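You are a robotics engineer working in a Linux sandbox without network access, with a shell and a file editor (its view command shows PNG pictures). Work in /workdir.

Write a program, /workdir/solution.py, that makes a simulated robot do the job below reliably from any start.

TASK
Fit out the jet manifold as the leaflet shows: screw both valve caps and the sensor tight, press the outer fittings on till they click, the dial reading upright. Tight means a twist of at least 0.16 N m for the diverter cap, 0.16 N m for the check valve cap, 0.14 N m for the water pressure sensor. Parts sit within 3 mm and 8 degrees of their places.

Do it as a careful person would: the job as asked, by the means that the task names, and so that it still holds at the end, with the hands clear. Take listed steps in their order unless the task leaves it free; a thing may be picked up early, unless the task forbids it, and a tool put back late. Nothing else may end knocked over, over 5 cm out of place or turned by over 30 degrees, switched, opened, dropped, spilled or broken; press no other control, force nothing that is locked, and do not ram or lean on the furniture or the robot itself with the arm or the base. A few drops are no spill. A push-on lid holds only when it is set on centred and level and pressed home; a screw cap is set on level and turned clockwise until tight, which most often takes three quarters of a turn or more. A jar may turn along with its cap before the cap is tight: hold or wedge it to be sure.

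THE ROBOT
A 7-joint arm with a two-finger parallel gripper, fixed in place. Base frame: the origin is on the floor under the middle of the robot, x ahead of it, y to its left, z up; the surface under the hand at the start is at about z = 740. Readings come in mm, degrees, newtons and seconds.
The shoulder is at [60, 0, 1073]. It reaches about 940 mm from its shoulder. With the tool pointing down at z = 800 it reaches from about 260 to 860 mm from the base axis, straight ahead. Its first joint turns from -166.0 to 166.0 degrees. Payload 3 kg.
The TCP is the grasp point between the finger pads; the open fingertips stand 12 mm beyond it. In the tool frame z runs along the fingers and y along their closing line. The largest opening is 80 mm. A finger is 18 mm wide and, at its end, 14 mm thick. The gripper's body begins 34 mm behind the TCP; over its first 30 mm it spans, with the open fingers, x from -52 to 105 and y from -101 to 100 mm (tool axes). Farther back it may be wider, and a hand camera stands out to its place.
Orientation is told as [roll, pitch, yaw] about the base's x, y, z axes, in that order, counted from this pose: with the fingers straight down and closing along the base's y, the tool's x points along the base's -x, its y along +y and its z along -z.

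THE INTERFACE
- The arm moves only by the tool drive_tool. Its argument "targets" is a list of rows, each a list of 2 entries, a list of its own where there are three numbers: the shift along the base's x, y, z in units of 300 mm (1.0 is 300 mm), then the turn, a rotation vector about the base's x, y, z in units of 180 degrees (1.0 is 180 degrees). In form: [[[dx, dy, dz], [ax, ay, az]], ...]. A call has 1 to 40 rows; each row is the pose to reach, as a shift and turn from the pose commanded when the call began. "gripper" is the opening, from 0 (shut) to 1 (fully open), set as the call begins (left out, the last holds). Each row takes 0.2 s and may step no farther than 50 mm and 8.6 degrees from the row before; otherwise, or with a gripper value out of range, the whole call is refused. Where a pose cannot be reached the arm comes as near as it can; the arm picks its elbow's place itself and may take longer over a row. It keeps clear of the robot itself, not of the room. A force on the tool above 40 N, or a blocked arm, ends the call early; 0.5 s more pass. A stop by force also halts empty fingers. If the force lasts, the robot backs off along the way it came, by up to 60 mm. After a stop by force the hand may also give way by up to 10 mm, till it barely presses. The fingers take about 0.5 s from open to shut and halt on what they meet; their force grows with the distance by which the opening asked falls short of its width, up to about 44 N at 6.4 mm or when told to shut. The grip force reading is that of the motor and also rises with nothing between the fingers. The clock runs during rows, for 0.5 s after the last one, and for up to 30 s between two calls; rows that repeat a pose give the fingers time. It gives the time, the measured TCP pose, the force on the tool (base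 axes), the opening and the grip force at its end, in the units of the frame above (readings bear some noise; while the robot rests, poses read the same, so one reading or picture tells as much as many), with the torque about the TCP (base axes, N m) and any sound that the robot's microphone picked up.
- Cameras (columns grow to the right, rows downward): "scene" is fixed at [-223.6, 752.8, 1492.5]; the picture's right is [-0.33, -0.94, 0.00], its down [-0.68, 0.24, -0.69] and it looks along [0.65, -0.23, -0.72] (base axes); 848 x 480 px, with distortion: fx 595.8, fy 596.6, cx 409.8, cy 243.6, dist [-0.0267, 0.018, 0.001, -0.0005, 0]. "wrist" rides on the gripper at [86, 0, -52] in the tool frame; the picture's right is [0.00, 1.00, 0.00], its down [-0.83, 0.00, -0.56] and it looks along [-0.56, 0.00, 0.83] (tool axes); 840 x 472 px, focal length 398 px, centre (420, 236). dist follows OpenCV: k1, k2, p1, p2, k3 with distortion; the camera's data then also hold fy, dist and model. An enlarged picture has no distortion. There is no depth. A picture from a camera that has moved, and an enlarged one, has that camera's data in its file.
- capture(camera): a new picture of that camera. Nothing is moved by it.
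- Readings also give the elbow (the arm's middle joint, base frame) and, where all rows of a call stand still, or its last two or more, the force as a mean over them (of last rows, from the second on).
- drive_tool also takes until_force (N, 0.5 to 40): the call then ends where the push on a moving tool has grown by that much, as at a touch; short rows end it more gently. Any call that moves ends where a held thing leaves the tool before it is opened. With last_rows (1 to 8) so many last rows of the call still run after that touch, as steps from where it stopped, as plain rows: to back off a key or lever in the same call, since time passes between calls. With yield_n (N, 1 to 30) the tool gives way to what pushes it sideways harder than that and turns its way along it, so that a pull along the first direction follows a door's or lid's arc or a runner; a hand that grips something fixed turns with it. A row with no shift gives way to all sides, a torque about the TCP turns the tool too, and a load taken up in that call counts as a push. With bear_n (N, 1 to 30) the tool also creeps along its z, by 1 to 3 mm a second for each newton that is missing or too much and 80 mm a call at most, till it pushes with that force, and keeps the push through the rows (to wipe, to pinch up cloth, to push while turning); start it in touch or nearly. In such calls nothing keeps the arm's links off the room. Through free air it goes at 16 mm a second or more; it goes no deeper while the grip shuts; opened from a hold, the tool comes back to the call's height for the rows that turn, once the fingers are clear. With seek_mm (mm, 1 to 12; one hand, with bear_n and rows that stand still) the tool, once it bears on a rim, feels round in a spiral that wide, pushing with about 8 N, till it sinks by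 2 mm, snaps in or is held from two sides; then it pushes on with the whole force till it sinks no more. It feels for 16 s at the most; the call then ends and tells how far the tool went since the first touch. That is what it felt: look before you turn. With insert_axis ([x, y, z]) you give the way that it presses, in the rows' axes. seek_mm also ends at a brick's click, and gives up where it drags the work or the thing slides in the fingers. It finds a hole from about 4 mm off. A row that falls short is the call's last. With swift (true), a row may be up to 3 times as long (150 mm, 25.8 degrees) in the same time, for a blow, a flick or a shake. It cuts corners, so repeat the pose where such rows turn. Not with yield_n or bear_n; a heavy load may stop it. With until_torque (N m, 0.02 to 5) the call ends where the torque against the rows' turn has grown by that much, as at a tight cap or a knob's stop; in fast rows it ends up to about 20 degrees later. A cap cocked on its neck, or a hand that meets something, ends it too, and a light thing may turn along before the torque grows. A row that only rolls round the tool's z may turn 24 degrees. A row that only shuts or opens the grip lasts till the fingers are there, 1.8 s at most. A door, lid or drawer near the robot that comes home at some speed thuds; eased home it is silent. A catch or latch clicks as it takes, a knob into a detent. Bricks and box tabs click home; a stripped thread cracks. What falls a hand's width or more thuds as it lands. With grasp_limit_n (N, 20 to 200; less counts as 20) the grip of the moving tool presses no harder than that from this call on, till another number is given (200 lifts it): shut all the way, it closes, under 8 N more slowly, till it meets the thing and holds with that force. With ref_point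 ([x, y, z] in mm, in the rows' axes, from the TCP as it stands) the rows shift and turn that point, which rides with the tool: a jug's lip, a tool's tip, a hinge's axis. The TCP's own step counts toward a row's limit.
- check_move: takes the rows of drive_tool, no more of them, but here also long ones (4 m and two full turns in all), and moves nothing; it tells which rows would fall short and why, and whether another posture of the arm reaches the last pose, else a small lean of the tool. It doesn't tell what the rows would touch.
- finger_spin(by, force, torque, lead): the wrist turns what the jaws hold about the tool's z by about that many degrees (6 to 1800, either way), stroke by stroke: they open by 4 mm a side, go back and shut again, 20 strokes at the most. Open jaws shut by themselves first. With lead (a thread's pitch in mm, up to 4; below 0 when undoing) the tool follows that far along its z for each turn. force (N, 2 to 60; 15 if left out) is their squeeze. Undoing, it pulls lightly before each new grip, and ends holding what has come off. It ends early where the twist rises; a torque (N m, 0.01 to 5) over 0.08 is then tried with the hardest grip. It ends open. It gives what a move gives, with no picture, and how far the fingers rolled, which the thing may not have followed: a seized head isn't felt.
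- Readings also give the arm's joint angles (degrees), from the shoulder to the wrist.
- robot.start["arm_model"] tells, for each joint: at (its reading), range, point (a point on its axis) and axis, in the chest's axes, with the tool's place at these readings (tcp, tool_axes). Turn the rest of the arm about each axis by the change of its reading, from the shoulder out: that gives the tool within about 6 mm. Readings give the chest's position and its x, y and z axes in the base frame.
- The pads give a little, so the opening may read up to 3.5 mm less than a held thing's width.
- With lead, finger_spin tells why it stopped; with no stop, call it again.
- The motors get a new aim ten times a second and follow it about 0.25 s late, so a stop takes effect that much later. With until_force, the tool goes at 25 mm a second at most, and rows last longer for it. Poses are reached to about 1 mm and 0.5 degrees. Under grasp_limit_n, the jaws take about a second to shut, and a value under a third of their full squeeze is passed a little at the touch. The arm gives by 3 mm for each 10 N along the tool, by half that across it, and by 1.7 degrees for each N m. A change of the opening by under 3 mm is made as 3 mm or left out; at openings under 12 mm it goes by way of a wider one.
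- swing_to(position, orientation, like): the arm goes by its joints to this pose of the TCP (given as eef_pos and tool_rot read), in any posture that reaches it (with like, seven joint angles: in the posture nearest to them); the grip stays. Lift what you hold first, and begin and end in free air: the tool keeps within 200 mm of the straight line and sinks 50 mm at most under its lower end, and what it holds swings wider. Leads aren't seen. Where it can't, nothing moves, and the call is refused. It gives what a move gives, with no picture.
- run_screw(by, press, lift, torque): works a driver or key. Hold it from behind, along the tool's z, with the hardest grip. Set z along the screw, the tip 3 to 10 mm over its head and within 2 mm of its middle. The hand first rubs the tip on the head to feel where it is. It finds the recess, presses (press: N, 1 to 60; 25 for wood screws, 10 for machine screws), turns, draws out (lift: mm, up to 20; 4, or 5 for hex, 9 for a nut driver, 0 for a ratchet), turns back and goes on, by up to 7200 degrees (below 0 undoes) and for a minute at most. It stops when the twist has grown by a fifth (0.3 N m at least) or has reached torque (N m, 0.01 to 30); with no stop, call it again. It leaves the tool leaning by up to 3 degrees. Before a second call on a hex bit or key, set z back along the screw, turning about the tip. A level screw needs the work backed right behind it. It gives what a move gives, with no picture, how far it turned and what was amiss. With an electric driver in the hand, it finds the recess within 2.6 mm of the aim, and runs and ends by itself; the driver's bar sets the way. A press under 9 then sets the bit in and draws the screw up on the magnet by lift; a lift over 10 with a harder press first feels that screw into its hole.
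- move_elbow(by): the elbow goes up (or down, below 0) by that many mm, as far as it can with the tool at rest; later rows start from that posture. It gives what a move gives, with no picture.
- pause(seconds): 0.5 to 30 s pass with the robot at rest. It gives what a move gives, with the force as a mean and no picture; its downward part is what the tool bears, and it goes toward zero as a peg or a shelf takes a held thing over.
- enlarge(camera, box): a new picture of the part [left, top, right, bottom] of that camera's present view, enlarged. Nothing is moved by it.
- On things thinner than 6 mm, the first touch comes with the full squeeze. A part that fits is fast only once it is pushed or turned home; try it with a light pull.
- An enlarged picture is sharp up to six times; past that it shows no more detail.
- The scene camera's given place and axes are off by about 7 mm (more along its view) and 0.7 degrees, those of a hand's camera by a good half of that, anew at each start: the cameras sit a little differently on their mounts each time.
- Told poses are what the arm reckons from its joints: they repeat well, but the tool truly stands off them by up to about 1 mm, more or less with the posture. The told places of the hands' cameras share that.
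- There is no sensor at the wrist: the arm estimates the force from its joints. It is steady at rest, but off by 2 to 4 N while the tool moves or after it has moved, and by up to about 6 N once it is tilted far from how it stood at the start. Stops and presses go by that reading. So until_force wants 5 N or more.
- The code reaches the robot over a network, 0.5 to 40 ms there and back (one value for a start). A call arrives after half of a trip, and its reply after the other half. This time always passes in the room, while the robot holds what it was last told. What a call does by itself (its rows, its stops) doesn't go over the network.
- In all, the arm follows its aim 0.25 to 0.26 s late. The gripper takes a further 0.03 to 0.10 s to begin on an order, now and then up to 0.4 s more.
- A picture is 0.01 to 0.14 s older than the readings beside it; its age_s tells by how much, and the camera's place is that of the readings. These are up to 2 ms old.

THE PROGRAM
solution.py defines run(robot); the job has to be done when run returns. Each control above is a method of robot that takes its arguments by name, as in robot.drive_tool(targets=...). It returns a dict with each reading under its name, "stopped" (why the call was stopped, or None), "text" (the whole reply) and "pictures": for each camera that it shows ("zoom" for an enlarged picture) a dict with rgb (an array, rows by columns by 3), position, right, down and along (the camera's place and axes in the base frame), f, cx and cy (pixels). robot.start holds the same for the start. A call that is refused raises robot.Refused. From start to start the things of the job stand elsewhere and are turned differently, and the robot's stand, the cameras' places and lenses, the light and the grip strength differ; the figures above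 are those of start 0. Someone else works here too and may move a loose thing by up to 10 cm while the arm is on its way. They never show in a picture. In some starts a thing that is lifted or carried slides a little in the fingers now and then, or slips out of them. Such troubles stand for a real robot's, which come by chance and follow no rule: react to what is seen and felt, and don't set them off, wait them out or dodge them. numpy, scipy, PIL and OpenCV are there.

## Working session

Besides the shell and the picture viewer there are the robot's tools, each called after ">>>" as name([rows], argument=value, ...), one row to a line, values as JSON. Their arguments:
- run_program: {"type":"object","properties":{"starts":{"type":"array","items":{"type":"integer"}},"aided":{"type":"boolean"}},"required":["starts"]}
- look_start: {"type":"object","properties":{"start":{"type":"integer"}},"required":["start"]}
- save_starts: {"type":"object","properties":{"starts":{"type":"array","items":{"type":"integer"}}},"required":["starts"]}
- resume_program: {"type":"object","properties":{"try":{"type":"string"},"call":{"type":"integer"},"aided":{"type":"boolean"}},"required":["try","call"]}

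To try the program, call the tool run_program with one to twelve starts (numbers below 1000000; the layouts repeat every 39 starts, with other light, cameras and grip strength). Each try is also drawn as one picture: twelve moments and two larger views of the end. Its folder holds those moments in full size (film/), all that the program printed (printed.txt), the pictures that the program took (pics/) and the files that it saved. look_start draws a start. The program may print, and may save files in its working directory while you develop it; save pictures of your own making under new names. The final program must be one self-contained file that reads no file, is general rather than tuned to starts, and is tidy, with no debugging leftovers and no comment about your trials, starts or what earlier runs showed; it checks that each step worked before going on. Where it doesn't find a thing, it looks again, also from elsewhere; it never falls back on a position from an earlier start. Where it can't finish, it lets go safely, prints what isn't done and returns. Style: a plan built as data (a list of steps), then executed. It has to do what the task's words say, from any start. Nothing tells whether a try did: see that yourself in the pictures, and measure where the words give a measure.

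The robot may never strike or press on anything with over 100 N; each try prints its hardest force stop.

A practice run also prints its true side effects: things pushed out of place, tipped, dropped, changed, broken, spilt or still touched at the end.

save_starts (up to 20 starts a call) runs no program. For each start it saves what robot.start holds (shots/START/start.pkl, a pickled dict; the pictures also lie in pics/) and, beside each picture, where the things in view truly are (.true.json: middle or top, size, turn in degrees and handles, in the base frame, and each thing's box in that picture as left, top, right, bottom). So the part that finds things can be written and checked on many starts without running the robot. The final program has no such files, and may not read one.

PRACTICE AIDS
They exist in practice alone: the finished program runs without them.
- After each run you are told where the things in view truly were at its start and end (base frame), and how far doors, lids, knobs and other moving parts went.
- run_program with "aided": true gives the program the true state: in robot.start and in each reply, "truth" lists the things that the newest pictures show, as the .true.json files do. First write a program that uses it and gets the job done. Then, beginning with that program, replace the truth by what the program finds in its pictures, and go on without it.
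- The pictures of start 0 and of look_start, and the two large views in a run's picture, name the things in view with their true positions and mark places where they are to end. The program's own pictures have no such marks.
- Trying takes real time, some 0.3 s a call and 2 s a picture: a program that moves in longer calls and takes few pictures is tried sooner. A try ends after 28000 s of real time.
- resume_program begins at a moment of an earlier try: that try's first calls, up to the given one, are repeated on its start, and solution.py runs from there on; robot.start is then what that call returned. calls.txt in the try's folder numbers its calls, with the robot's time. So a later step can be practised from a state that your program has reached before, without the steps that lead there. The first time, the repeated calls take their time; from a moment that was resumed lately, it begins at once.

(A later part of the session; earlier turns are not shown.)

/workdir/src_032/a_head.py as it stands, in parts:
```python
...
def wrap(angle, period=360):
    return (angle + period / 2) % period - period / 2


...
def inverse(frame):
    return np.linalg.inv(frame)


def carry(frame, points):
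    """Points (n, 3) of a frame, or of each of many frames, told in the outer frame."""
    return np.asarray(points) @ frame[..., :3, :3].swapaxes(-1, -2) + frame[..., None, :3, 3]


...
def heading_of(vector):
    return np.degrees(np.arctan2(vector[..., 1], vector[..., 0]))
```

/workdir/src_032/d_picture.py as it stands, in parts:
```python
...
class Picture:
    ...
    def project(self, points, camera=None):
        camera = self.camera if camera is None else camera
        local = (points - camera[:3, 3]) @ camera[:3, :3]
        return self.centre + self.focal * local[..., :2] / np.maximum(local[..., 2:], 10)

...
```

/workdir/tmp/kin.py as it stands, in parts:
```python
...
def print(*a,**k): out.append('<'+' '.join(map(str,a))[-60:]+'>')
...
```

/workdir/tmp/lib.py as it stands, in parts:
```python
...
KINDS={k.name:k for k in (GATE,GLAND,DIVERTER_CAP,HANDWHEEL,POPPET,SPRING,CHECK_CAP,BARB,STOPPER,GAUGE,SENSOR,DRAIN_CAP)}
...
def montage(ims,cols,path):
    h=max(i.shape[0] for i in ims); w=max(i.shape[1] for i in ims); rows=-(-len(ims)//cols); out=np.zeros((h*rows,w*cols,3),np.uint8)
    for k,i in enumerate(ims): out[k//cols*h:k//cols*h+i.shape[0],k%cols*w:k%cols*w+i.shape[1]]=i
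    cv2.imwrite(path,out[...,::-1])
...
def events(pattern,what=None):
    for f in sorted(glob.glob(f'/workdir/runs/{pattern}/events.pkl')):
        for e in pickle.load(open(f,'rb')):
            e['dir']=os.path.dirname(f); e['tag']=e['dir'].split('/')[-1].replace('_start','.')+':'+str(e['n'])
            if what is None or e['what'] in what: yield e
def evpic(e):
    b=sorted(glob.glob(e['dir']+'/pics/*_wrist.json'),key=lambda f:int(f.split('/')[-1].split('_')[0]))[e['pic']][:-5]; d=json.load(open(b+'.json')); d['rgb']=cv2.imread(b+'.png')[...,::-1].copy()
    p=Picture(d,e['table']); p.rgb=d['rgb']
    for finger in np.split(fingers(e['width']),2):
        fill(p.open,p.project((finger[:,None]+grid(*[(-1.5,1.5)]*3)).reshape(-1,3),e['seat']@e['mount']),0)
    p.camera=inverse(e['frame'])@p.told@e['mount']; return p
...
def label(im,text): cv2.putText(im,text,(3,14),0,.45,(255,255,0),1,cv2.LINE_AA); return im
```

View /workdir/runs/032_start234/film.png

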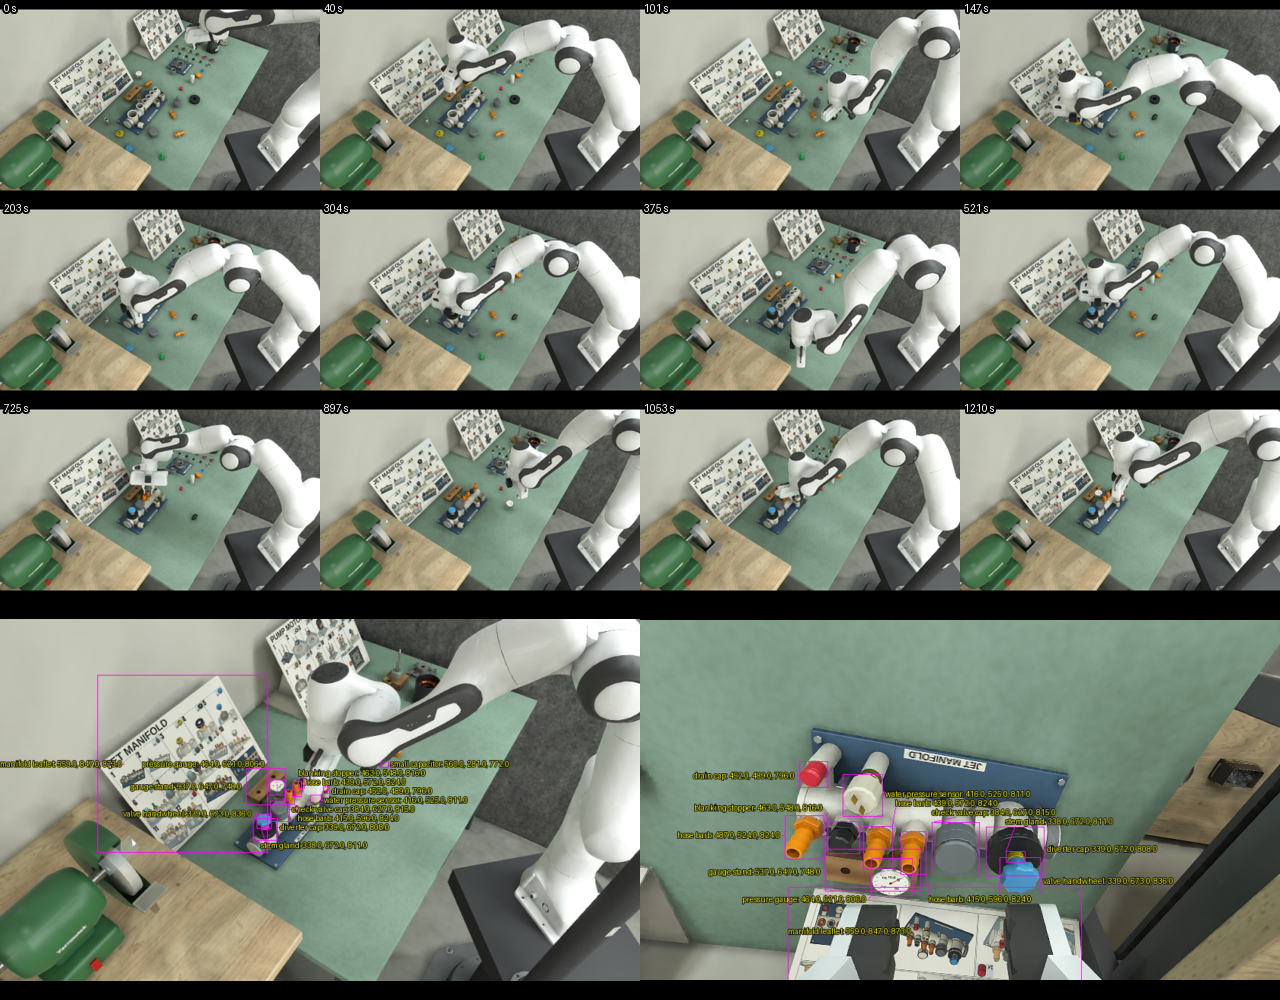

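```bash
cd /workdir && cat src/j_scene.py && sed -n 105,262p src/i_find.py
```

```text
# ---------------------------------------------------------------- knowing where things are

class Scene:
    """What is known of the things on the table, and the looking that keeps it true."""

    def __init__(self, arm, eyes):
        self.arm, self.eyes = arm, eyes
        self.props = leaflet(85, 150, width=560)        # the leaflet and the stand, once seen
        self.parts = []
        self.portrait = None                            # of the part that was taken last

    def others(self, *but):
        return [*self.props, *(s for part in self.parts if part not in but for s in part.solids)]

    def heights(self, *but):
        return Heights(self.others(*but))

    def loose(self):
        return [part for part in self.parts if not part.fitted]

    def evidence(self, pictures, part, **options):
        """What pictures tell about a part, or about as much of it as stands out of its place."""
        sunk = [step.sunk + step.place[2] - part.pose[2, 3] for step in PLAN if part.is_at(step)]
        seen = Part(part.kind.above(min(sunk[0], part.kind.length - 8)) if sunk else part.kind,
                    part.pose)
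        return Evidence(pictures, seen.kind, seen.middle,
                        [*MANIFOLD, *FURNITURE, *self.others(part)], **options)

    def survey(self, views):
        heights = self.heights()
        return [self.eyes.look(*view, heights) for view in views]

    def spot_manifold(self):
        """Find the manifold roughly, turning the arm aside to look again if need be."""
        frame, score = sight_manifold(self.eyes.scene)
        for aside in (-35, 70, -105, 140):
            note("spot", score)
            if score > .1:
                break
            self.arm.swing(pose(rot=about(Z, aside)) @ self.arm.target,
                           self.arm.joints + aside * np.eye(7)[0])
            frame, score = max(map(sight_manifold, (self.eyes.shoot(), self.eyes.overview())),
                               key=lambda found: found[1])
        if score <= .1:
            raise Mishap("the manifold is not to be seen")
        return frame

    def find_all(self):
        """Find the manifold, the leaflet and the parts."""
        self.arm.frame = self.spot_manifold()
        for _ in range(3):
            pictures = self.survey(SURVEY[:1])
            frame, score = sight_manifold(pictures[0])
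            self.arm.frame = frame if score > .1 else self.arm.frame
            pictures += self.survey(SURVEY[1:] + CLOSE_VIEWS)
            frame, mount, misfit = calibrate(pictures, self.arm.frame)
            note("calibrate", score, misfit)
            if misfit < 1:
                break
        else:
            raise Mishap("the manifold's bores are not to be seen")
        self.arm.frame, self.eyes.mount = frame, mount
        pictures = [self.eyes.place(picture) for picture in pictures]
        far_side = [pictures[k] for k in (0, 1, 4, 5, 6)]
        place, score = sight_leaflet(far_side)
        if score > .2:
            self.props = leaflet(*place)
        place, score = sight_stand(far_side)
        if score > .1:
            self.props += stand(*place)
        self.take_stock(pictures)

    def take_stock(self, pictures, thorough=False):
        """Find anew all the parts that are not at their places; look wider if some are missed."""
        placed = [part for part in self.parts if any(map(part.is_at, PLAN))]
        wanted = [step.kind for step in PLAN if not any(part.is_at(step) for part in placed)]
        known = [*MANIFOLD, *FURNITURE, *self.props, *(s for part in placed for s in part.solids)]
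        self.parts = placed + find_parts(pictures, wanted, known)
        if thorough or len(self.parts) < len(PLAN):
            note("missing", len(PLAN) - len(self.parts))
            self.parts = placed + find_parts(pictures + self.survey(WIDER_VIEWS), wanted, known)
        note("stock", self.parts)

    def examine(self, part, pictures):
        """Look at a part from two more sides to see how it rests: it may have fallen any way up."""
        views = [(part.middle, heading, 58, 200) for heading in (40, 140)]
        evidence = self.evidence(pictures + self.survey(views), part, slack=20)
        found = [evidence.sharpen(evidence.rest(part.middle, lean)) for lean in part.kind.rests]
        frame, _ = max(found, key=evidence.merit)
        note("examine", part, frame, _, *map(evidence.merit, found))
        part.pose = evidence.spin(frame)

    def review(self, doubted, thorough):
        """Take stock anew; examine the parts that have moved, and those of a doubted kind."""
        trusted = [part for part in self.parts if part.kind is not doubted]
        pictures = self.survey(SURVEY)
        self.take_stock(pictures, thorough)
        for part in self.loose():
            if not any(map(part.is_at, PLAN)) and not any(map(part.is_like, trusted)):
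                self.examine(part, pictures)

    def look_closely(self, part):
        """Make a loose part's pose exact by a picture from where the hand is."""
        picture = self.eyes.shoot()
        evidence = self.evidence([picture], part)
        frame, plain = evidence.sharpen(evidence.slide(part.pose, 2, 2), trust=.03)
        note("look", part, frame, plain, evidence.fit(frame))
        if evidence.patches and (plain < .33 or evidence.fit(frame) < -.3):
            raise Mishap(f"the {part.kind.name} is not where it was")
        part.pose = frame
        return picture

    def look_between_fingers(self, part, earlier):
        """See that a part is still there, and just how it lies between the open fingers."""
        picture = self.eyes.shoot()
        evidence, last = self.evidence([earlier, picture], part), self.evidence([picture], part)
        turns = 3 * lies(part.pose)
        part.pose, _ = evidence.trace(part.pose, np.diag([1, 1, 1, turns, turns, turns]))
        _, plain = last.trace(part.pose, np.eye(6) / 9)
        note("reach", part, part.pose, plain, last.fit(part.pose))
        if last.patches and (plain < .3 or last.fit(part.pose) < -.3):
            raise Mishap(f"the {part.kind.name} is not where it was")
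        part.pose = evidence.spin(part.pose, least=.12)
        self.portrait = Portrait(last.patches[0], part) if last.patches else None

    def look_in_hand(self, part, grasp):
        """The grasp that a picture shows: a part may slide, or swing between the pads."""
        picture, tool = self.eyes.shoot(), self.arm.tool
        if self.portrait:
            grasp = self.portrait.slid(picture, tool, grasp)
        part.pose = tool @ inverse(grasp)
        motions = np.diag([1, .3, 1, .5, 3, .5]) @ np.kron(np.eye(2), tool[:3, :3].T)
        frame, _ = self.evidence([picture], part).trace(part.pose, motions)
        note("hover", part, frame, _)
        part.pose = frame
        return inverse(frame) @ tool

    def inspect(self, step, part, aside=0):
        """Look at a step's place, and tell whether a part stands there; if so, how high."""
        middle = carry(pose(step.place), [step.kind.above(step.sunk).heart])[0]
        heading = (90 if middle[1] < 1 else 180) + aside
        picture = self.eyes.look(middle, heading, 50, 170, self.heights())
        part.pose = pose(step.place)
        evidence = self.evidence([picture], part, slack=30)
        found = [evidence.trace(raised(part.pose, height), np.diag([.5, .5, 2, 1, 1, 0]))
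                 for height in range(0, step.entry - step.place[2] + 1, 3)]
        merits = [evidence.merit(one) + .1 * (one is found[0]) for one in found]
        part.pose, plain = found[np.argmax(merits)]
        if step.how == "press":
            part.pose = evidence.spin(part.pose)
        note("inspect", part, part.pose, part.pose[2, 3] - step.place[2], plain, evidence.fit(part.pose))
        return plain + evidence.fit(part.pose) > .42
        arms = np.radians(points - carry(frame, [kind.heart]))
        edges = np.c_[offs[plain.argmax(1)], plain.max(1), pull, np.cross(arms, pull)]
        return edges[self.sees(points)]


class Evidence:
    """What the pictures that show a place best tell about a part near it."""

    def __init__(self, pictures, kind, place, known, slack=14, count=5):
        near = [p for p in pictures if p.shows(p.project(place + grid(*[(-9, 9)] * 3))).any()]
        patches = [Patch(p, place, kind.reach + slack, known) for p in near]
        patches.sort(key=lambda patch: -patch.sight(place) * patch.scale)
        self.kind, self.patches = kind, [p for p in patches[:count] if p.sight(place) > .1]
        self.stands = [solid for solid in known if solid.colour == "wood"]

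    def weigh(self, frame):
        return sum((patch.weigh(self.kind, frame) for patch in self.patches), np.zeros(2))

    def score(self, frame):
        """The area that a part at this pose explains, by the picture."""
        return self.weigh(frame)[0] / max(len(self.patches), 1)

    def fit(self, frame):
        """The gain by the area: 0.65 where all goes with the part, below 0 where little does."""
        gain, area = self.weigh(frame)
        return gain / (area + 50)

    def shifted(self, frame, motion):
        """A pose after a motion: a shift, and a turn about the part's middle."""
        middle = pose(carry(frame, [self.kind.heart])[0])
        return middle @ pose(motion[:3], turn(motion[3:])) @ inverse(middle) @ frame

    def adjust(self, frame, motions, rounds=4):
        """The pose near a given one that fits the colours seen."""
        amounts, _ = descend(lambda amounts: -self.score(self.shifted(frame, amounts @ motions)),
                             np.zeros(len(motions)), np.ones(len(motions)), rounds)
        return self.shifted(frame, amounts @ motions)

    def slide(self, frame, by=4, rounds=4):
        """The best pose near a given one, as the part slides on what it rests on."""
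        motions = np.diag([by, by, 0, 0, 0, 3. * by])[[0, 1, 5] if lies(frame) else [0, 1]]
        return self.adjust(frame, motions, rounds)

    def trace(self, frame, motions):
        """The pose near a given one that fits the edges seen, and how plainly they are seen.
        Each of the motions is as much as is to be expected of its sort."""
        amounts, now, plain = np.zeros(len(motions)), frame, np.zeros(1)
        for reach in (3, 2, 1.4, 1, .7, .7) if self.patches else ():
            edges = np.vstack([patch.edges(self.kind, now, reach) for patch in self.patches])
            offs, plain, slope = edges[:, 0], edges[:, 1], edges[:, 2:] @ motions.T
            offs = offs + slope @ amounts
            for _ in range(4):
                weights = plain ** 2 / (1 + np.square((offs - slope @ amounts) / reach * 2)) ** 2
                amounts = np.linalg.solve(slope.T * weights @ slope + np.eye(len(motions)),
                                          slope.T * weights @ offs)
            now = self.shifted(frame, amounts @ motions)
        return now, plain.sum() / (len(plain) + 5)

    def rest(self, place, lean):
        """The pose near a place that fits best, for a part that rests at a given lean."""
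        for by, shifts in ((5, (-9, 0, 9)), (2, (0,))):
            ways = grid(range(0, 360, 20), shifts) if lean % 180 else [(0, 0)]
            frames = [resting(self.kind, *(place + about(Z, way) @ X * shift)[:2], way, lean,
                              self.stands) for way, shift in ways]
            frame = self.slide(max(frames, key=self.score), by, 2)
            place = Part(self.kind, frame).middle
        return frame

    def settle(self, place):
        """The best resting pose near a place; unusual rests are tried where the usual fits ill."""
        best = []
        for lean in self.kind.rests:
            frame = self.rest(place, lean)
            best.append((self.score(frame) * (.93 if best else 1), frame))
            if self.fit(frame) > .45:
                break
        return max(best, key=lambda pair: pair[0])[1]

    def merit(self, found):
        frame, plain = found
        return plain + self.fit(frame) / 2

    def sharpen(self, frame, trust=0):
        """A resting pose made exact by the edges, a lying part being tried either way round."""
        if not lies(frame):
            return self.trace(frame, np.diag([3, 3, .2, 0, 0, 0])[:3])
        flipped = rested(self.kind, self.shifted(frame, np.r_[0, 0, 0, Z * 180]), self.stands)
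        flipped = self.slide(flipped, 3, 3)
        one, other = (self.trace(guess, np.diag([3, 3, .4, 2, 2, 8])) for guess in (frame, flipped))
        return one if self.merit(one) + trust > self.merit(other) else other

    def spin(self, frame, least=0):
        """The pose turned round its axis as the part's mark shows, if that shows plainly enough."""
        if not self.kind.mark:
            return frame
        mark, period = self.kind.mark, 360 // self.kind.folds
        spun = pose(rot=about(Z, range(360)))
        points = carry(spun, mark.on)
        normals = Z if mark.on[0, 2] > self.kind.length - 3 else unit(points * (1, 1, 0))
        sums = np.zeros((2, 360))
        for patch in self.patches:
            picture = patch.picture
            eye = carry(inverse(frame), picture.camera[None, :3, 3])[0]
            weights = np.maximum((unit(eye - points) * normals).sum(2) - .25, 0) * patch.scale
            weights *= patch.sees(carry(frame @ spun, mark.on))
            on, off = (picture.sample(picture.project(carry(frame @ spun, some)))[..., mark.channel]
                       for some in (mark.on, mark.off))
            sums += (weights * np.sqrt(abs(on - off))).mean(1), weights.mean(1)
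        total, weight = gaussian_filter1d(sums.reshape(2, -1, period).sum(1), 2, mode="wrap")
        profile = (total - weight * total.sum() / (weight.sum() + 1e-6)) / np.sqrt(weight + .1)
        return frame @ spun[int(wrap(profile.argmax(), period))] if profile.max() > least else frame


class Portrait:
    """Edges seen on a part between the open fingers, by which it is known again when held."""

    def __init__(self, patch, part):
        picture = patch.picture
        grain, outline = picture.grain(.7), np.zeros_like(picture.open)
        for solid in part.solids:
            fill(outline, picture.outline(solid.corners), 1)
        plain = (cv2.dilate(outline, np.ones((7, 7))) > 0) & (np.linalg.norm(grain, axis=2) > .45)
        rows, columns = np.random.default_rng(0).permutation(np.argwhere(plain))[:300].T
        rays = unit(np.c_[np.c_[columns, rows] - picture.centre, np.full(len(rows), picture.focal)])
        depths = picture.distance(part.middle) + np.arange(-70, 70, .7)
        points = carry(inverse(part.pose) @ picture.camera, rays[:, None] * depths[:, None])
        radii = np.maximum(*(part.kind.radius(points[..., 2] + off) for off in (-.7, .7)))
        outside = np.maximum(np.hypot(points[..., 0], points[..., 1]) - radii, 0)
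        hit = outside.min(1) < .8
        points = points[np.arange(len(rows)), outside.argmin(1)]
        if hit.any():
            hit &= patch.sees(carry(part.pose, points))
        self.points, self.ways = points[hit], grain[rows[hit], columns[hit]]

    def slid(self, picture, tool, grasp):
        """The grasp as it was; or another, if the part has plainly slid or swung in it."""
        if len(self.points) < 50:
            return grasp
        grain, camera = picture.grain(1.2), inverse(tool) @ picture.camera
        gaze = unit(Z * PAD - camera[:3, 3])

        def match(frames):
            pixels = np.float32(picture.project(carry(frames, self.points), camera))
            return (cv2.remap(grain, pixels, None, cv2.INTER_LINEAR) * self.ways).sum(2).mean(1)

        def best(slides):
            """The best of some slides: across the gaze, to the side, along it, and a swing."""
            places = Z * PAD + slides[:, :3] @ [np.cross(Y, gaze), Y, gaze]
            frames = pose(places, about(Y, slides[:, 3])) @ pose(-Z * PAD) @ inverse(grasp)
            scores = np.concatenate([match(some) for some in np.array_split(frames, 8)])
            return slides[scores.argmax()], scores.max(), frames[scores.argmax()]

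        coarse = grid(np.arange(-10, 10.1, .5), [0], range(-4, 13, 2), range(-18, 19, 2))
        fine = grid((-.25, 0, .25), np.linspace(-.6, .6, 5), (-1, 0, 1), (-1, 0, 1))
        slight = np.linalg.norm(coarse / (1.6, 1, 2.4, 3), np.inf, axis=1) < 1
        near, far = (best(best(slides)[0] + fine) for slides in (coarse[slight], coarse))
        note("slid", near[1], far[1], far[0].round(1))
        return inverse(far[2]) if far[1] > near[1] + .07 else grasp
```

```bash
cd /workdir && sed -n 1,132p src/b_things.py
```

```text
# ---------------------------------------------------------------- the things

Solid = namedtuple("Solid", "corners colour")


def drum(low, high, radius, colour, top=None):
    return Solid(np.vstack([circle(radius, low), circle(top or radius, high)]), colour)


def block(xs, ys, zs, colour):
    return Solid(grid(xs, ys, zs), colour)


def moved(solids, frame):
    return [Solid(carry(frame, s.corners), s.colour) for s in solids]


def post(x, y, *drums):
    return moved(drums, pose([x, y, 0]))


# What shows how a part is turned: points on it and off it, and the channel where they differ.
Mark = namedtuple("Mark", "on off channel")
CROSS_HOLE = Mark(*(np.c_[x, np.sqrt(20.5 ** 2 - x ** 2), z + 20]
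                    for x, z, _ in (circle(10.8, 0).T, circle(13.2, 0).T)), 2)
NOTCH = Mark(grid((17.5, 18.3), (-1.5, 0, 1.5), [22]), grid((12, 13), (-1.5, 0, 1.5), [22]), 1)
NEEDLE = Mark(np.linspace((-3.5, -3.5, 40), (-10, -10, 40), 10), circle(18, 40, 10), 0)


@dataclass(frozen=True, eq=False)
class Kind:
    name: str
    solids: tuple
    grips: tuple            # (height, radius) where the pads may hold it, the usual one first
    rests: tuple            # leans at which it rests on a level top, the usual one first
    folds: int = 0          # how often its outline repeats round its axis; 0 where it is round
    mark: Mark = None

    @cached_property
    def corners(self):
        return np.vstack([s.corners for s in self.solids])

    @cached_property
    def skin(self):
        """Points all over its sides."""
        rings = [np.split(s.corners, 2) for s in self.solids]
        return np.vstack([ring for low, high in rings
                          for ring in np.linspace(low, high, int((high - low)[0, 2]) // 2 + 2)])

    @cached_property
    def length(self):
        return self.corners[:, 2].max()

    @cached_property
    def reach(self):
        return np.linalg.norm(self.corners - self.heart, axis=1).max()

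    @cached_property
    def levels(self):
        return np.array([s.corners[:, 2].mean() for s in self.solids])

    @cached_property
    def heart(self):
        """The point on its axis that is the middle of its bulk."""
        bulks = [np.prod(np.ptp(s.corners, axis=0)) for s in self.solids]
        return Z * np.average(self.levels, weights=bulks)

    def radius(self, heights):
        """How thick it is at these heights."""
        radii = np.full(np.shape(heights), -1.)
        for (low, _, start), (high, _, end) in (s.corners[[0, -24]] for s in self.solids):
            radii = np.maximum(radii, np.interp(heights, (start, end), (low, high), -1, -1))
        return radii

    def above(self, height):
        """The same without what is lower than height."""
        ends = [(*s.corners[[0, -24]], s.colour) for s in self.solids]
        return replace(self, solids=[drum(max(start, height), end, low, colour, high)
                                     for (low, _, start), (high, _, end), colour in ends
                                     if end > height + 1])


GATE = Kind("diverter gate", (
    drum(0, 40, 20.5, "grey"), drum(40, 65, 5, "grey"), drum(65, 77, 4, "grey")),
    ((60.5, 5), (30, 20.5)), (0, 90), 2, CROSS_HOLE)
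GLAND = Kind("stem gland", (
    drum(0, 3, 20, "yellow"), drum(3, 6, 20.3, None), drum(6, 9, 20, "yellow"),
    drum(9, 22, 9, "yellow")), ((17.5, 9), (5, 20.3)), (0, 131, 180))
DIVERTER_CAP = Kind("diverter cap", (drum(0, 16, 30, "black"),), ((10, 30),), (0,))
HANDWHEEL = Kind("valve handwheel", (
    drum(0, 12.5, 10, "sky"), drum(12.5, 22, 18, "sky"), drum(22, 24, 18, "sky", 16)),
    ((16, 17.8), (7, 10)), (0, 180, 55, 90), 8, NOTCH)
POPPET = Kind("check valve poppet", (
    drum(0, 2, 14.5, "black"), drum(2, 6, 14.5, "green"), drum(6, 46, 6, "green")),
    ((40, 6), (24, 6)), (0, 102))
SPRING = Kind("coil spring", (drum(0, 38, 10.3, "wire"),), ((32, 10.3), (20, 10.3)), (0, 90))
CHECK_CAP = Kind("check valve cap", (drum(0, 26, 24, "grey"), drum(26, 30, 24, "grey", 20)),
                 ((20, 24), (12, 24)), (0, 90, 180))
BARB = Kind("hose barb", (
    drum(0, 13, 9.5, "orange"), drum(13, 21.5, 12.2, "orange"), drum(21.5, 27.5, 7.3, "orange"),
    drum(27.5, 44, 8.2, "orange"), drum(44, 52, 8.6, "orange", 7)), ((37, 8.6),), (96, 0), 6)
STOPPER = Kind("blanking stopper", (
    drum(0, 13, 9.5, "black"), drum(13, 21, 12.2, "black"), drum(21, 34, 11, "black"),
    drum(34, 36, 11, "black", 9)), ((33, 11), (7, 9.5)), (90, 0, 180), 6)
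GAUGE = Kind("pressure gauge", (
    drum(0, 14, 5.5, "brass"), drum(14, 22, 8, "brass"), drum(22, 39, 21, "chrome"),
    drum(39, 40, 19.5, "white")), ((34, 21), (27, 21)), (0, 90, 55, 180), 1, NEEDLE)
SENSOR = Kind("water pressure sensor", (
    drum(0, 10, 5.4, "brass"), drum(10, 17, 8.5, "brass"), drum(17, 42, 15, "cream"),
    drum(42, 50, 9, None)), ((31, 15),), (90, 0))
DRAIN_CAP = Kind("drain cap", (drum(0, 17, 9.5, "red"), drum(17, 19, 9.5, "red", 7.5)),
                 ((13, 9.5), (7, 9.5)), (0, 90, 180))

ALONG_X = pose([0, 0, 38], about(Y, 90))
PORTS = (108, 142, 176, 210)
GAUGE_SOCKET, SENSOR_SOCKET, NIPPLE = (125, 52), (159, -50), (210, -50)
PLATE = block((-53, 229), (-71, 71), (0, 8), "navy")
PIPE = (
    *moved([drum(-50, -39, 25, "grey"), drum(-39, -20, 24, "white"), drum(20, 50, 24, "white"),
            *(drum(x, x + 37.5, 24, "white") for x in np.arange(81, 200, 37.5))], ALONG_X),
    *post(0, 0, drum(8, 72, 26, "white")), *post(64, 0, drum(8, 72, 20, "white")),
    *(s for x in PORTS for s in post(x, 0, drum(58, 72, 14, "white"))))
MANIFOLD = (
    *PIPE, *post(*GAUGE_SOCKET, drum(8, 46, 11, "white"), drum(46, 60, 11, "brass")),
    *post(*SENSOR_SOCKET, drum(8, 46, 11, "white"), drum(46, 56, 11, "brass")),
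    *post(*NIPPLE, drum(8, 46, 11, "white"), drum(46, 60, 5.3, "brass")),
    *(block((x - 8, x + 8), (y * .4, y), (28, 45), "white")
      for x, y in (GAUGE_SOCKET, SENSOR_SOCKET, NIPPLE)),
    *(block((x - 4, x + 4), (-27, 27), (8, 42), None) for x in (-31, 91, 193)),     # clamps, bolts
    *(s for x, y in grid((-46.5, 222.5), (-64, 64)) for s in post(x, y, drum(8, 12, 4.5, None))))
TABLE = block((-190, 990), (-413, 375), (0, 0), "table")
LABEL = block((42, 133), (-69, -59), (8, 8.5), None)
```

```bash
cd /workdir && ls -t tmp/*.py | head -20 && cat dev/log.py && cat tmp/lib.py && ls runs/*/events.pkl | wc -l && du -sh runs && df -h . | tail -1
```

```text
tmp/final_032.py
tmp/reg2.py
tmp/dry.py
tmp/kin.py
tmp/lib.py
tmp/ed6.py
tmp/spinhand.py
tmp/final_029.py
tmp/t15.py
tmp/t135c.py
tmp/ed5.py
tmp/t135b.py
tmp/t135.py
tmp/final_028.py
tmp/final_out.py
tmp/ed4.py
tmp/final.py
tmp/v33.py
tmp/v32.py
tmp/ed3.py
import pickle, time, re, traceback
LOG=open('log.txt','w'); EVENTS=[]; TAP=None; FIT=None
class Tap:
    def __init__(s,robot): s.r=robot; s.start=robot.start; s.Refused=robot.Refused; s.truth=robot.start.get('truth',[]); s.time=0; s.n=0; s.pics=0; s.last=None
    def __getattr__(s,name):
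        def call(**k):
            try: o=getattr(s.r,name)(**k)
            except s.Refused as e: say('  ! refused',name,e,np.round(FIT.arm.joints),np.round(k.get('like',0))); raise
            s.n+=1; s.time=o.get('time',s.time); s.pics+=name=='capture'
            if o.get('truth'): s.truth=o['truth']
            if 'seek_mm' in k: say('  seek',re.sub(r'\s+',' ',' '.join(l for l in o['text'].split('\n') if not re.match(r'(time|eef|tool_rot|wrist_f|ft_|grip_|joint|elbow|chest|truth|mean)',l)))[:300])
            if o.get('heard') and o['heard']!='snap' or (o.get('stopped') and 'until_force' not in k and name!='finger_spin'): say('  !',name,o.get('heard'),o.get('stopped'))
            return o
        return call
def say(*a): print(f'{TAP.n} {TAP.time:.0f}s p{TAP.pics}',*a,file=LOG,flush=True)
def f1(v): return '('+' '.join(f'{x:.1f}' for x in v)+')'
def things():
    T=TAP.truth; T=T.get('things',[]) if isinstance(T,dict) else T
    return [t for t in T if 'centre' in t]
def true(part,frame):
    arm=FIT.arm; c=carry(frame,[Z*part.kind.length/2])[0]; L=[(carry(inverse(arm.frame),[t['centre']])[0],t) for t in things() if t['name']==part.kind.name]
    if not L: return ''
    p,t=min(L,key=lambda x:np.linalg.norm(x[0]-c)); R=arm.tool[:3,:3]
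    out=f"err{f1((p-c)@R)} tilt {t['tilt']}/{lean_of(frame):.0f}"
    if part.kind.folds and t['tilt']<20: out+=f" spin {wrap(t['yaw']-heading_of((arm.frame@frame)[:3,0]),360/part.kind.folds):.0f}"
    if np.linalg.norm(p-c)>3: out+=' OFF'
    if abs(t['tilt']-lean_of(frame))>12: out+=' TILT'
    return out
def note(what,*a):
    arm=FIT.arm
    if what=='stock': return say(what,len(a[0]),*[p.kind.name[-6:]+f1(p.middle)+true(p,p.pose) for p in a[0] if 'OFF' in true(p,p.pose) or p.kind not in (BARB,SENSOR,STOPPER) and lean_of(p.pose)>20 or 'TILT' in true(p,p.pose)])
    if a and isinstance(a[0],Part):
        part,frame=a[:2]; R=arm.tool[:3,:3]; d=(Part(part.kind,frame).middle-part.middle)@R; w=turn_of(frame[:3,:3]@part.pose[:3,:3].T)@R
        if what in ('look','reach','hover','inspect'):
            EVENTS.append(dict(what=what,n=TAP.n,pic=TAP.pics,kind=part.kind.name,before=part.pose,after=frame,tool=arm.tool,width=arm.width,frame=arm.frame,mount=FIT.scene.eyes.mount,seat=FIT.scene.eyes.seat,table=FIT.scene.eyes.table,truth=[t for t in things() if t['name']==part.kind.name],others=[(p.kind.name,p.pose) for p in FIT.scene.parts if p is not part]))
            pickle.dump(EVENTS,open('events.pkl','wb'))
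        return say(what,part.kind.name[-6:],f'at{f1(Part(part.kind,frame).middle)} h{180-lean_of(arm.tool):.0f}',f'moved{f1(d)}{f1(w)}'*(what in ('look','hover','spin')),true(part,frame),*[f'{x:.2f}' for x in a[2:]])
    say(what,*[round(x,3) if isinstance(x,float) else x for x in a])
real_run=run; real_init=Fitter.__init__
def init(s,robot):
    global FIT; FIT=s; real_init(s,robot)
Fitter.__init__=init
def run(robot):
    global TAP; TAP=Tap(robot); t=time.process_time()
    try: real_run(TAP)
    except Exception: print(traceback.format_exc()[-500:]); say(traceback.format_exc())
    print('fitted',sum(p.fitted for p in FIT.scene.parts),'cpu',round(time.process_time()-t))
import sys,json,pickle,glob,time,os
for f in sorted(glob.glob('/workdir/src/[a-x]_*.py')): exec(compile(open(f).read(),f,'exec'))
np.set_printoptions(suppress=True,linewidth=200)
KINDS={k.name:k for k in (GATE,GLAND,DIVERTER_CAP,HANDWHEEL,POPPET,SPRING,CHECK_CAP,BARB,STOPPER,GAUGE,SENSOR,DRAIN_CAP)}
def true_pose(t,off=0):
    k=KINDS[t['name']]; L=t['size'][2]
    if t['tilt']<20: R=about(Z,t['yaw'])
    else: R=about(Z,t['yaw']+off+(-180 if k is SENSOR else 90 if k is GAUGE else -90))@about(Y,t['tilt'])@about(Z,90)
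    return pose(np.array(t['centre'])-R[:,2]*L/2,R)
def start(i): return pickle.load(open(f'/workdir/shots/{i}/start.pkl','rb'))
def truth(i):
    T={}
    for cam in ('scene','wrist'):
        for t in json.load(open(f'/workdir/shots/{i}/pics/000_{cam}.true.json'))['things']:
            if 'centre' in t: T[t['name'],tuple(t['centre'])]=t
    return list(T.values())
def montage(ims,cols,path):
    h=max(i.shape[0] for i in ims); w=max(i.shape[1] for i in ims); rows=-(-len(ims)//cols); out=np.zeros((h*rows,w*cols,3),np.uint8)
    for k,i in enumerate(ims): out[k//cols*h:k//cols*h+i.shape[0],k%cols*w:k%cols*w+i.shape[1]]=i
    cv2.imwrite(path,out[...,::-1])
def exactM(i):
    if i%39==15: return next(events('022_start15'))['frame']
    x,y,yaw,ex=pickle.load(open('/workdir/tmp/mpose.pkl','rb'))[i%39]
    if i%39==5: y=36
    R=about(Z,yaw)[:2,:2]; o={-90:(665,36.6),-45:(338.3,673.5),-135:(573.5,-384.9)}[yaw]
    d=(np.array([x,y])-o)@R; d=np.round(d/50)*50
    return pose([*(o+R@d),740],about(Z,yaw))
def overlay(pic,rgb,solids,col=(255,0,255),scale=1):
    for s in solids:
        c=s.corners
        if ((c-pic.camera[:3,3])@pic.camera[:3,2]).min()<15: continue
        q=(pic.project(c)+.5)*scale-.5
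        if len(c)==8:
            for a in range(8):
                for b in (1,2,4):
                    if not a&b: cv2.line(rgb,*[tuple(np.int32(np.clip(q[k],-1e5,1e5)*16)) for k in (a,a|b)],col,1,cv2.LINE_AA,4)
        else:
            cv2.polylines(rgb,[cv2.convexHull(np.int32(q*16)),np.int32(q[len(q)//2:]*16)],True,col,1,cv2.LINE_AA,4)
    return rgb
def survey(i,recal=True):
    d=pickle.load(open(sorted(glob.glob(f'/workdir/runs/*_start{i}/survey.pkl'))[-1],'rb'))
    P=[]; table=Picture(d['start']['pictures']['scene'],None).table
    for s in d['shots']:
        p=Picture(s,table); p.rgb=s['rgb']; P.append(p)
        for finger in np.split(fingers(80),2):
            fill(p.open,p.project((finger[:,None]+grid(*[(-1.5,1.5)]*3)).reshape(-1,3),d['seat']),0)
    if recal: d['frame'],d['mount'],d['e']=calibrate(P,d['second'])
    for p in P: p.camera=inverse(d['frame'])@p.told@d['mount']
    return P,d

class FakeArm:
    def __init__(s,i): s.kinematics=Kinematics(start(i)); s.frame=exactM(i)
def layout(i):
    M=exactM(i); leaf=pickle.load(open('/workdir/tmp/leaf.pkl','rb'))
    parts=[Part(KINDS[t['name']],inverse(M)@true_pose(t,90*(i==38 and 'sensor' in t['name']))) for t in truth(i) if t['name'] in KINDS]
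    return parts,[None,*stand(158.5,122,0),*(leaflet(*leaf[i]) if i in leaf else leaflet(85,180,0,425))]
import builtins
builtins.note=lambda *a:None
def events(pattern,what=None):
    for f in sorted(glob.glob(f'/workdir/runs/{pattern}/events.pkl')):
        for e in pickle.load(open(f,'rb')):
            e['dir']=os.path.dirname(f); e['tag']=e['dir'].split('/')[-1].replace('_start','.')+':'+str(e['n'])
            if what is None or e['what'] in what: yield e
def evpic(e):
    b=sorted(glob.glob(e['dir']+'/pics/*_wrist.json'),key=lambda f:int(f.split('/')[-1].split('_')[0]))[e['pic']][:-5]; d=json.load(open(b+'.json')); d['rgb']=cv2.imread(b+'.png')[...,::-1].copy()
    p=Picture(d,e['table']); p.rgb=d['rgb']
    for finger in np.split(fingers(e['width']),2):
        fill(p.open,p.project((finger[:,None]+grid(*[(-1.5,1.5)]*3)).reshape(-1,3),e['seat']@e['mount']),0)
    p.camera=inverse(e['frame'])@p.told@e['mount']; return p
class Still:
    def __init__(s,e,p): s.tool=e['tool']; s.p=p; s.width=e['width']; s.frame=e['frame']
    def shoot(s): return s.p
    def look(s,*a): return s.p
def evscene(e):
    p=evpic(e); st=Still(e,p); sc=Scene(st,st); sc.props=leaflet(85,184)+stand(158.5,122,0); part=Part(KINDS[e['kind']],e['before'])
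    sc.parts=[Part(KINDS[k],f) for k,f in e['others']]+[part]; sc.heights=lambda *a:None
    return sc,part,p
def everr(e,frame):
    k=KINDS[e['kind']]; c=carry(frame,[Z*k.length/2])[0]
    L=[(carry(inverse(e['frame']),[t['centre']])[0]-c,t['tilt']) for t in e['truth']]
    return min(L,key=lambda x:np.linalg.norm(x[0])) if L else (np.full(3,np.nan),np.nan)
def evcrop(p,part,frames,half=60,scale=3,solids=None):
    c=np.int32(p.project(Part(part.kind,frames[0]).middle if solids is None else carry(frames[0],solids[0].corners).mean(0)))
    im=cv2.resize(p.rgb,None,fx=scale,fy=scale,interpolation=cv2.INTER_CUBIC)
    for f,col in zip(frames,((255,0,255),(0,255,255),(255,255,0))): overlay(p,im,moved(solids or part.kind.solids,f),col,scale)
    im=cv2.copyMakeBorder(im,*[half*scale]*4,cv2.BORDER_CONSTANT); x,y=np.clip(c,0,p.size)*scale
    return im[y:y+2*half*scale,x:x+2*half*scale].copy()
def label(im,text): cv2.putText(im,text,(3,14),0,.45,(255,255,0),1,cv2.LINE_AA); return im
61
7.8G	runs
/dev/vda        252G  9.5G   72G  12% /
```

```bash
cd /workdir && cat tmp/kin.py && sed -n 1,104p src/i_find.py
```

```text
"""Kinematic dry run with travel. args: LAYOUT[:SEED] ; seed>0 jitters parts, seed>=100 reshuffles them."""
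exec(open('/workdir/tmp/lib.py').read())
out=[]
def print(*a,**k): out.append('<'+' '.join(map(str,a))[-60:]+'>')
class Refused(Exception): pass
class R: Refused=Refused
class KArm(Arm):
    def __init__(s,i):
        st=start(i); s.robot=R; s.kinematics=Kinematics(st); s.frame=exactM(i); s.heard=''; s.note(st); s.aim=s.measured; s.bound=s.tool; s.load=np.zeros((0,3)); s.force=np.zeros(3); s.between=0; s.n=0
    def drive(s,goal,step=40,hold=0,opening=None,**o):
        if opening is not None: s.width=max(min(opening,80),s.between-GIVE)
        s.aim=s.frame@goal; s.n+=1
        if gap(s.aim,s.measured)>.01:
            j,r=s.kinematics.inverse(s.aim[None],s.joints); s.joints=j[0]; s.measured=s.aim if r[0] else s.kinematics.forward(j)[2][0]
        return True
    def swing(s,goal,joints,halvings=2): s.joints=joints; s.measured=s.aim=s.frame@goal; s.n+=1
    def rest(s): pass
    def spin(s,by,torque): return 0,True
class KEyes(Eyes):
    def __init__(s,arm,planner,i):
        s.arm,s.planner=arm,planner; d=start(i)['pictures']['wrist']; s.seat=inverse(arm.measured)@pose(d['position'],np.c_[d['right'],d['down'],d['along']]); s.mount=pose()
    def shoot(s): return None
class KScene(Scene):
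    def find_all(s): s.survey(SURVEY+CLOSE_VIEWS)
    def review(s,*a): s.survey(SURVEY)
    def look_closely(s,part): pass
    def look_between_fingers(s,part,e): pass
    def look_in_hand(s,part,grasp): part.pose=s.arm.tool@inverse(grasp); return grasp
    def inspect(s,step,part,aside=0):
        middle=carry(pose(step.place),[step.kind.above(step.sunk).heart])[0]
        s.eyes.look(middle,(90 if middle[1]<1 else 180)+aside,50,170,s.heights())
        if getattr(part,'put',0): part.pose=pose(step.place); return True
        return False
class K(Fitter):
    def __init__(s,i):
        s.arm=KArm(i); s.planner=Planner(s.arm); s.scene=KScene(s.arm,KEyes(s.arm,s.planner,i)); s.held=s.grasp=s.width=None; s.upset=False
        s.scene.parts,room=layout(i); s.scene.props=room[1:]
    def shut(s,part,width,leeway): s.arm.between=width; Fitter.shut(s,part,width,leeway)
    def let_go(s):
        part=s.held; s.arm.between=0; Fitter.let_go(s)
        if not any(map(part.is_at,PLAN)) and part.pose[2,3]<0: part.pose=rested(part.kind,part.pose)
    def lower(s,step,height): s.arm.go(raised(s.arm.target,height-s.foot())); s.held.put=1
    def press(s,u): s.arm.heard='snap'
    def shift(s,part): out.append('s:'+part.kind.name[-5:]); Fitter.shift(s,part)
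def is_free(sc,part):
    h=sc.heights(part); p=carry(part.pose,part.kind.skin[::3]); c=np.int32(p[:,:2]-h.CORNER)
    return (h.maps[1][c[:,1],c[:,0]]<20).all() and p[:,0].min()>-190 and p[:,1].min()>-410
def jumble(f,seed,i):
    rng=np.random.default_rng(seed*100+i); sc=f.scene
    spots=np.array([p.middle[:2] for k in range(39) for p in layout(k)[0]]) if seed>=100 else None
    for part in sc.parts:
        was=part.pose
        for _ in range(300):
            far=seed>=100; m=Part(part.kind,was).middle*(1,1,0)
            d=np.r_[spots[rng.integers(len(spots))]-m[:2],0] if far else np.r_[rng.uniform(-1,1,2)*(70 if rng.random()<.2 else 2),0]
            part.pose=rested(part.kind,pose(m+d)@pose(rot=about(Z,rng.uniform(-180,180) if far else rng.uniform(-4,4)))@pose(-m)@was)
            if is_free(sc,part) and np.linalg.norm((f.arm.frame@part.pose)[:2,3])<900: break
        else: part.pose=was
if __name__=='__main__':
  for arg in sys.argv[1:]:
    i,seed=map(int,(arg+':0').split(':')[:2]); t=time.time(); f=K(i); out.clear()
    if seed: jumble(f,seed,i)
    try: f.carry_out(); res='ok'
    except Mishap as e: res='FAIL '+str(e)
    builtins.print(arg,res,f'{time.time()-t:.0f}s',*out,flush=True)
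# ---------------------------------------------------------------- finding the parts

# What else a known surface may pass for, in its shade or its gloss.
PASSES_FOR = {"white": ("cream",), "brass": ("black",)}


def hides(solid, place, camera):
    """Whether a solid would stand before a thing at that place, where the two overlap."""
    nearest = (np.clip(place, solid.corners.min(0), solid.corners.max(0)) * .9
               + solid.corners.mean(0) * .1)
    return (camera - nearest) @ (nearest - place) > 0


def contour(kind, eye):
    """Points on the edges of a part that show from eye, and points a little farther along them."""
    pairs = []
    for (low, _, start), (high, _, end) in (s.corners[[0, -24]] for s in kind.solids if s.colour):
        for ring in (circle(low, start, int(2.5 * low)), circle(high, end, int(2.5 * high))):
            pairs.append((ring, ring + np.cross(Z, ring) / 50))
        line = np.linspace([low, 0, start], [high, 0, end], int(end - start) // 2 + 2)
        aside = np.degrees(np.arccos(min(low / np.hypot(*eye[:2]), 1)))
        for rot in about(Z, heading_of(eye) + np.array([-aside, aside])):
            pairs.append((line[1:-1] @ rot.T, line[2:] @ rot.T))
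    points, nexts = map(np.vstack, zip(*pairs))
    rays = points[:, None] + unit(eye - points)[:, None] * np.arange(1.5, 60, 1.5)[:, None]
    shows = (np.hypot(rays[..., 0], rays[..., 1]) > kind.radius(rays[..., 2]) - .1).all(1)
    return points[shows], nexts[shows]


class Patch:
    """The piece of a picture round a place, with what is known to stand there."""

    def __init__(self, picture, place, reach, known):
        self.picture, self.gains = picture, {}
        depth = (place - picture.camera[:3, 3]) @ picture.camera[:3, 2]
        self.scale = picture.focal / max(depth, 50)
        span = picture.project(place + grid(*[(-reach, reach)] * 3) * .8)
        self.corner, end = np.int32(np.clip([span.min(0), span.max(0)], 0, picture.size))
        box = np.s_[self.corner[1]:end[1], self.corner[0]:end[0]]
        self.shades = picture.shades[box]
        self.seen, self.explained = (np.zeros(self.shades.shape[:2], np.float32) for _ in range(2))
        if not self.seen.size:
            return
        colours, labels = [None, *COLOURS], np.zeros(self.seen.shape, np.uint8)
        known = sorted(known, key=lambda solid: -picture.distance(solid.corners.mean(0)))
        for solid in (TABLE, PLATE, LABEL, *known):
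            fill(labels, picture.outline(solid.corners) - self.corner, colours.index(solid.colour))
        self.bare = picture.open[box].copy()
        for solid in known:
            if hides(solid, place, picture.camera[:3, 3]):
                fill(self.bare, picture.outline(solid.corners) - self.corner, 0)
        self.seen[(labels > 0) & (self.bare > 0)] = 1
        for label in np.unique(labels[labels > 0]):
            where = cv2.dilate(np.uint8(labels == label), np.ones((3, 3))) > 0
            for colour in (colours[label], *PASSES_FOR.get(colours[label], ())):
                self.explained[where] = np.maximum(self.explained[where],
                                                   likeness(self.shades[where], colour))

    def sees(self, points):
        pixels = np.float32(self.picture.project(points.reshape(1, -1, 3)) - self.corner)
        return cv2.remap(self.bare, pixels, None, cv2.INTER_NEAREST).reshape(points.shape[:-1]) > 0

    def sight(self, place):
        """How much of the close surroundings of a place is seen."""
        return self.seen.size and self.sees(place + grid(*[(-10, 0, 10)] * 3)).mean()

    def gain(self, colour):
        """How much better each pixel goes with a colour than with what is known to be there."""
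        if colour not in self.gains:
            rival = .35 if colour == "wire" else np.maximum(self.explained, .35)
            gain = self.seen * (likeness(self.shades, colour) - rival if colour else 0)
            self.gains[colour] = gain.clip(0) if colour == "chrome" else gain
        return self.gains[colour]

    def outline(self, kind, frame):
        """For each pixel, which of a part's solids shows there, counted from 1."""
        labels = np.zeros(self.seen.shape, np.uint8)
        level = (self.picture.camera - frame)[:3, 3] @ frame[:3, 2]
        for k in np.argsort(-abs(kind.levels - level)):
            pixels = self.picture.project(carry(frame, kind.solids[k].corners))
            fill(labels, pixels - self.corner, int(k) + 1)
        return labels

    def weigh(self, kind, frame):
        """The gain over a part's outline, and how much of that outline is seen; in mm²."""
        labels = self.outline(kind, frame)
        gain = sum(self.gain(s.colour)[labels == k].sum() for k, s in enumerate(kind.solids, 1))
        return np.array([gain, self.seen[labels > 0].sum()]) / self.scale ** 2

    def edges(self, kind, frame, reach):
        """For points on a part's edges: how far off (mm) an edge is seen within about reach, how
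        plainly, and how that would change as the part shifts, or turns about its middle."""
        eye = carry(inverse(frame), self.picture.camera[None, :3, 3])[0]
        points, nexts = (carry(frame, some) for some in contour(kind, eye))
        pixels = self.picture.project(points)
        across = unit(self.picture.project(nexts) - pixels)[:, ::-1] * (1, -1)
        steps = np.arange(-2 * reach * self.scale - 2, 2 * reach * self.scale + 2.1, .5)
        shades = self.picture.sample(pixels[:, None] + across[:, None] * steps[:, None])[..., :3]
        change = np.linalg.norm((shades[:, 4:] - shades[:, :-4]) / CONTRAST, axis=2)
        peak = change >= np.maximum(np.roll(change, 1, 1), np.roll(change, -1, 1))
        offs = steps[2:-2] / self.scale
        plain = peak * change / (change + .7) * np.exp(-np.square(offs / reach) / 2)
        pull = np.stack([((self.picture.project(points + way) - pixels) * across).sum(1)
                         for way in np.eye(3)], 1) / self.scale
```

```bash
cd /workdir && cat > tmp/hex1.py <<'EOF'
exec(open('/workdir/tmp/lib.py').read())
E=[e for e in events('02[4-7]*',('inspect',)) if e['kind'] in ('hose barb','blanking stopper')]
print(len(E))
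def truespin(e):
    c=carry(e['after'],[Z*KINDS[e['kind']].length/2])[0]
    L=[(np.linalg.norm(carry(inverse(e['frame']),[t['centre']])[0]-c),t) for t in e['truth']]
    if not L: return None
    d,t=min(L,key=lambda x:x[0])
    return wrap(t['yaw']-heading_of(e['frame'][:3,0]),60) if d<4 and t['tilt']<10 else None
if __name__=='__main__':
    rng=np.random.default_rng(1); ims=[]
    for k in rng.permutation(len(E)):
        e=E[k]; s=truespin(e)
        if s is None: continue
        p=evpic(e); c=np.int32(p.project(carry(e['after'],[Z*20])[0]))
        im=cv2.resize(p.rgb[max(c[1]-50,0):c[1]+50,c[0]-50:c[0]+50],None,fx=3,fy=3,interpolation=cv2.INTER_CUBIC)
        ims.append(label(im,f"{e['tag']} {s:.0f}"))
        if len(ims)==15: break
    montage(ims,5,'tmp/hex1.png')
    S=[truespin(e) for e in E]; print(np.histogram([abs(s) for s in S if s is not None],[0,2,5,8,12,20,31]))
EOF
python3 tmp/hex1.py
```

```text
278
(array([204,  18,   9,   4,   5,  15]), array([ 0,  2,  5,  8, 12, 20, 31]))
```

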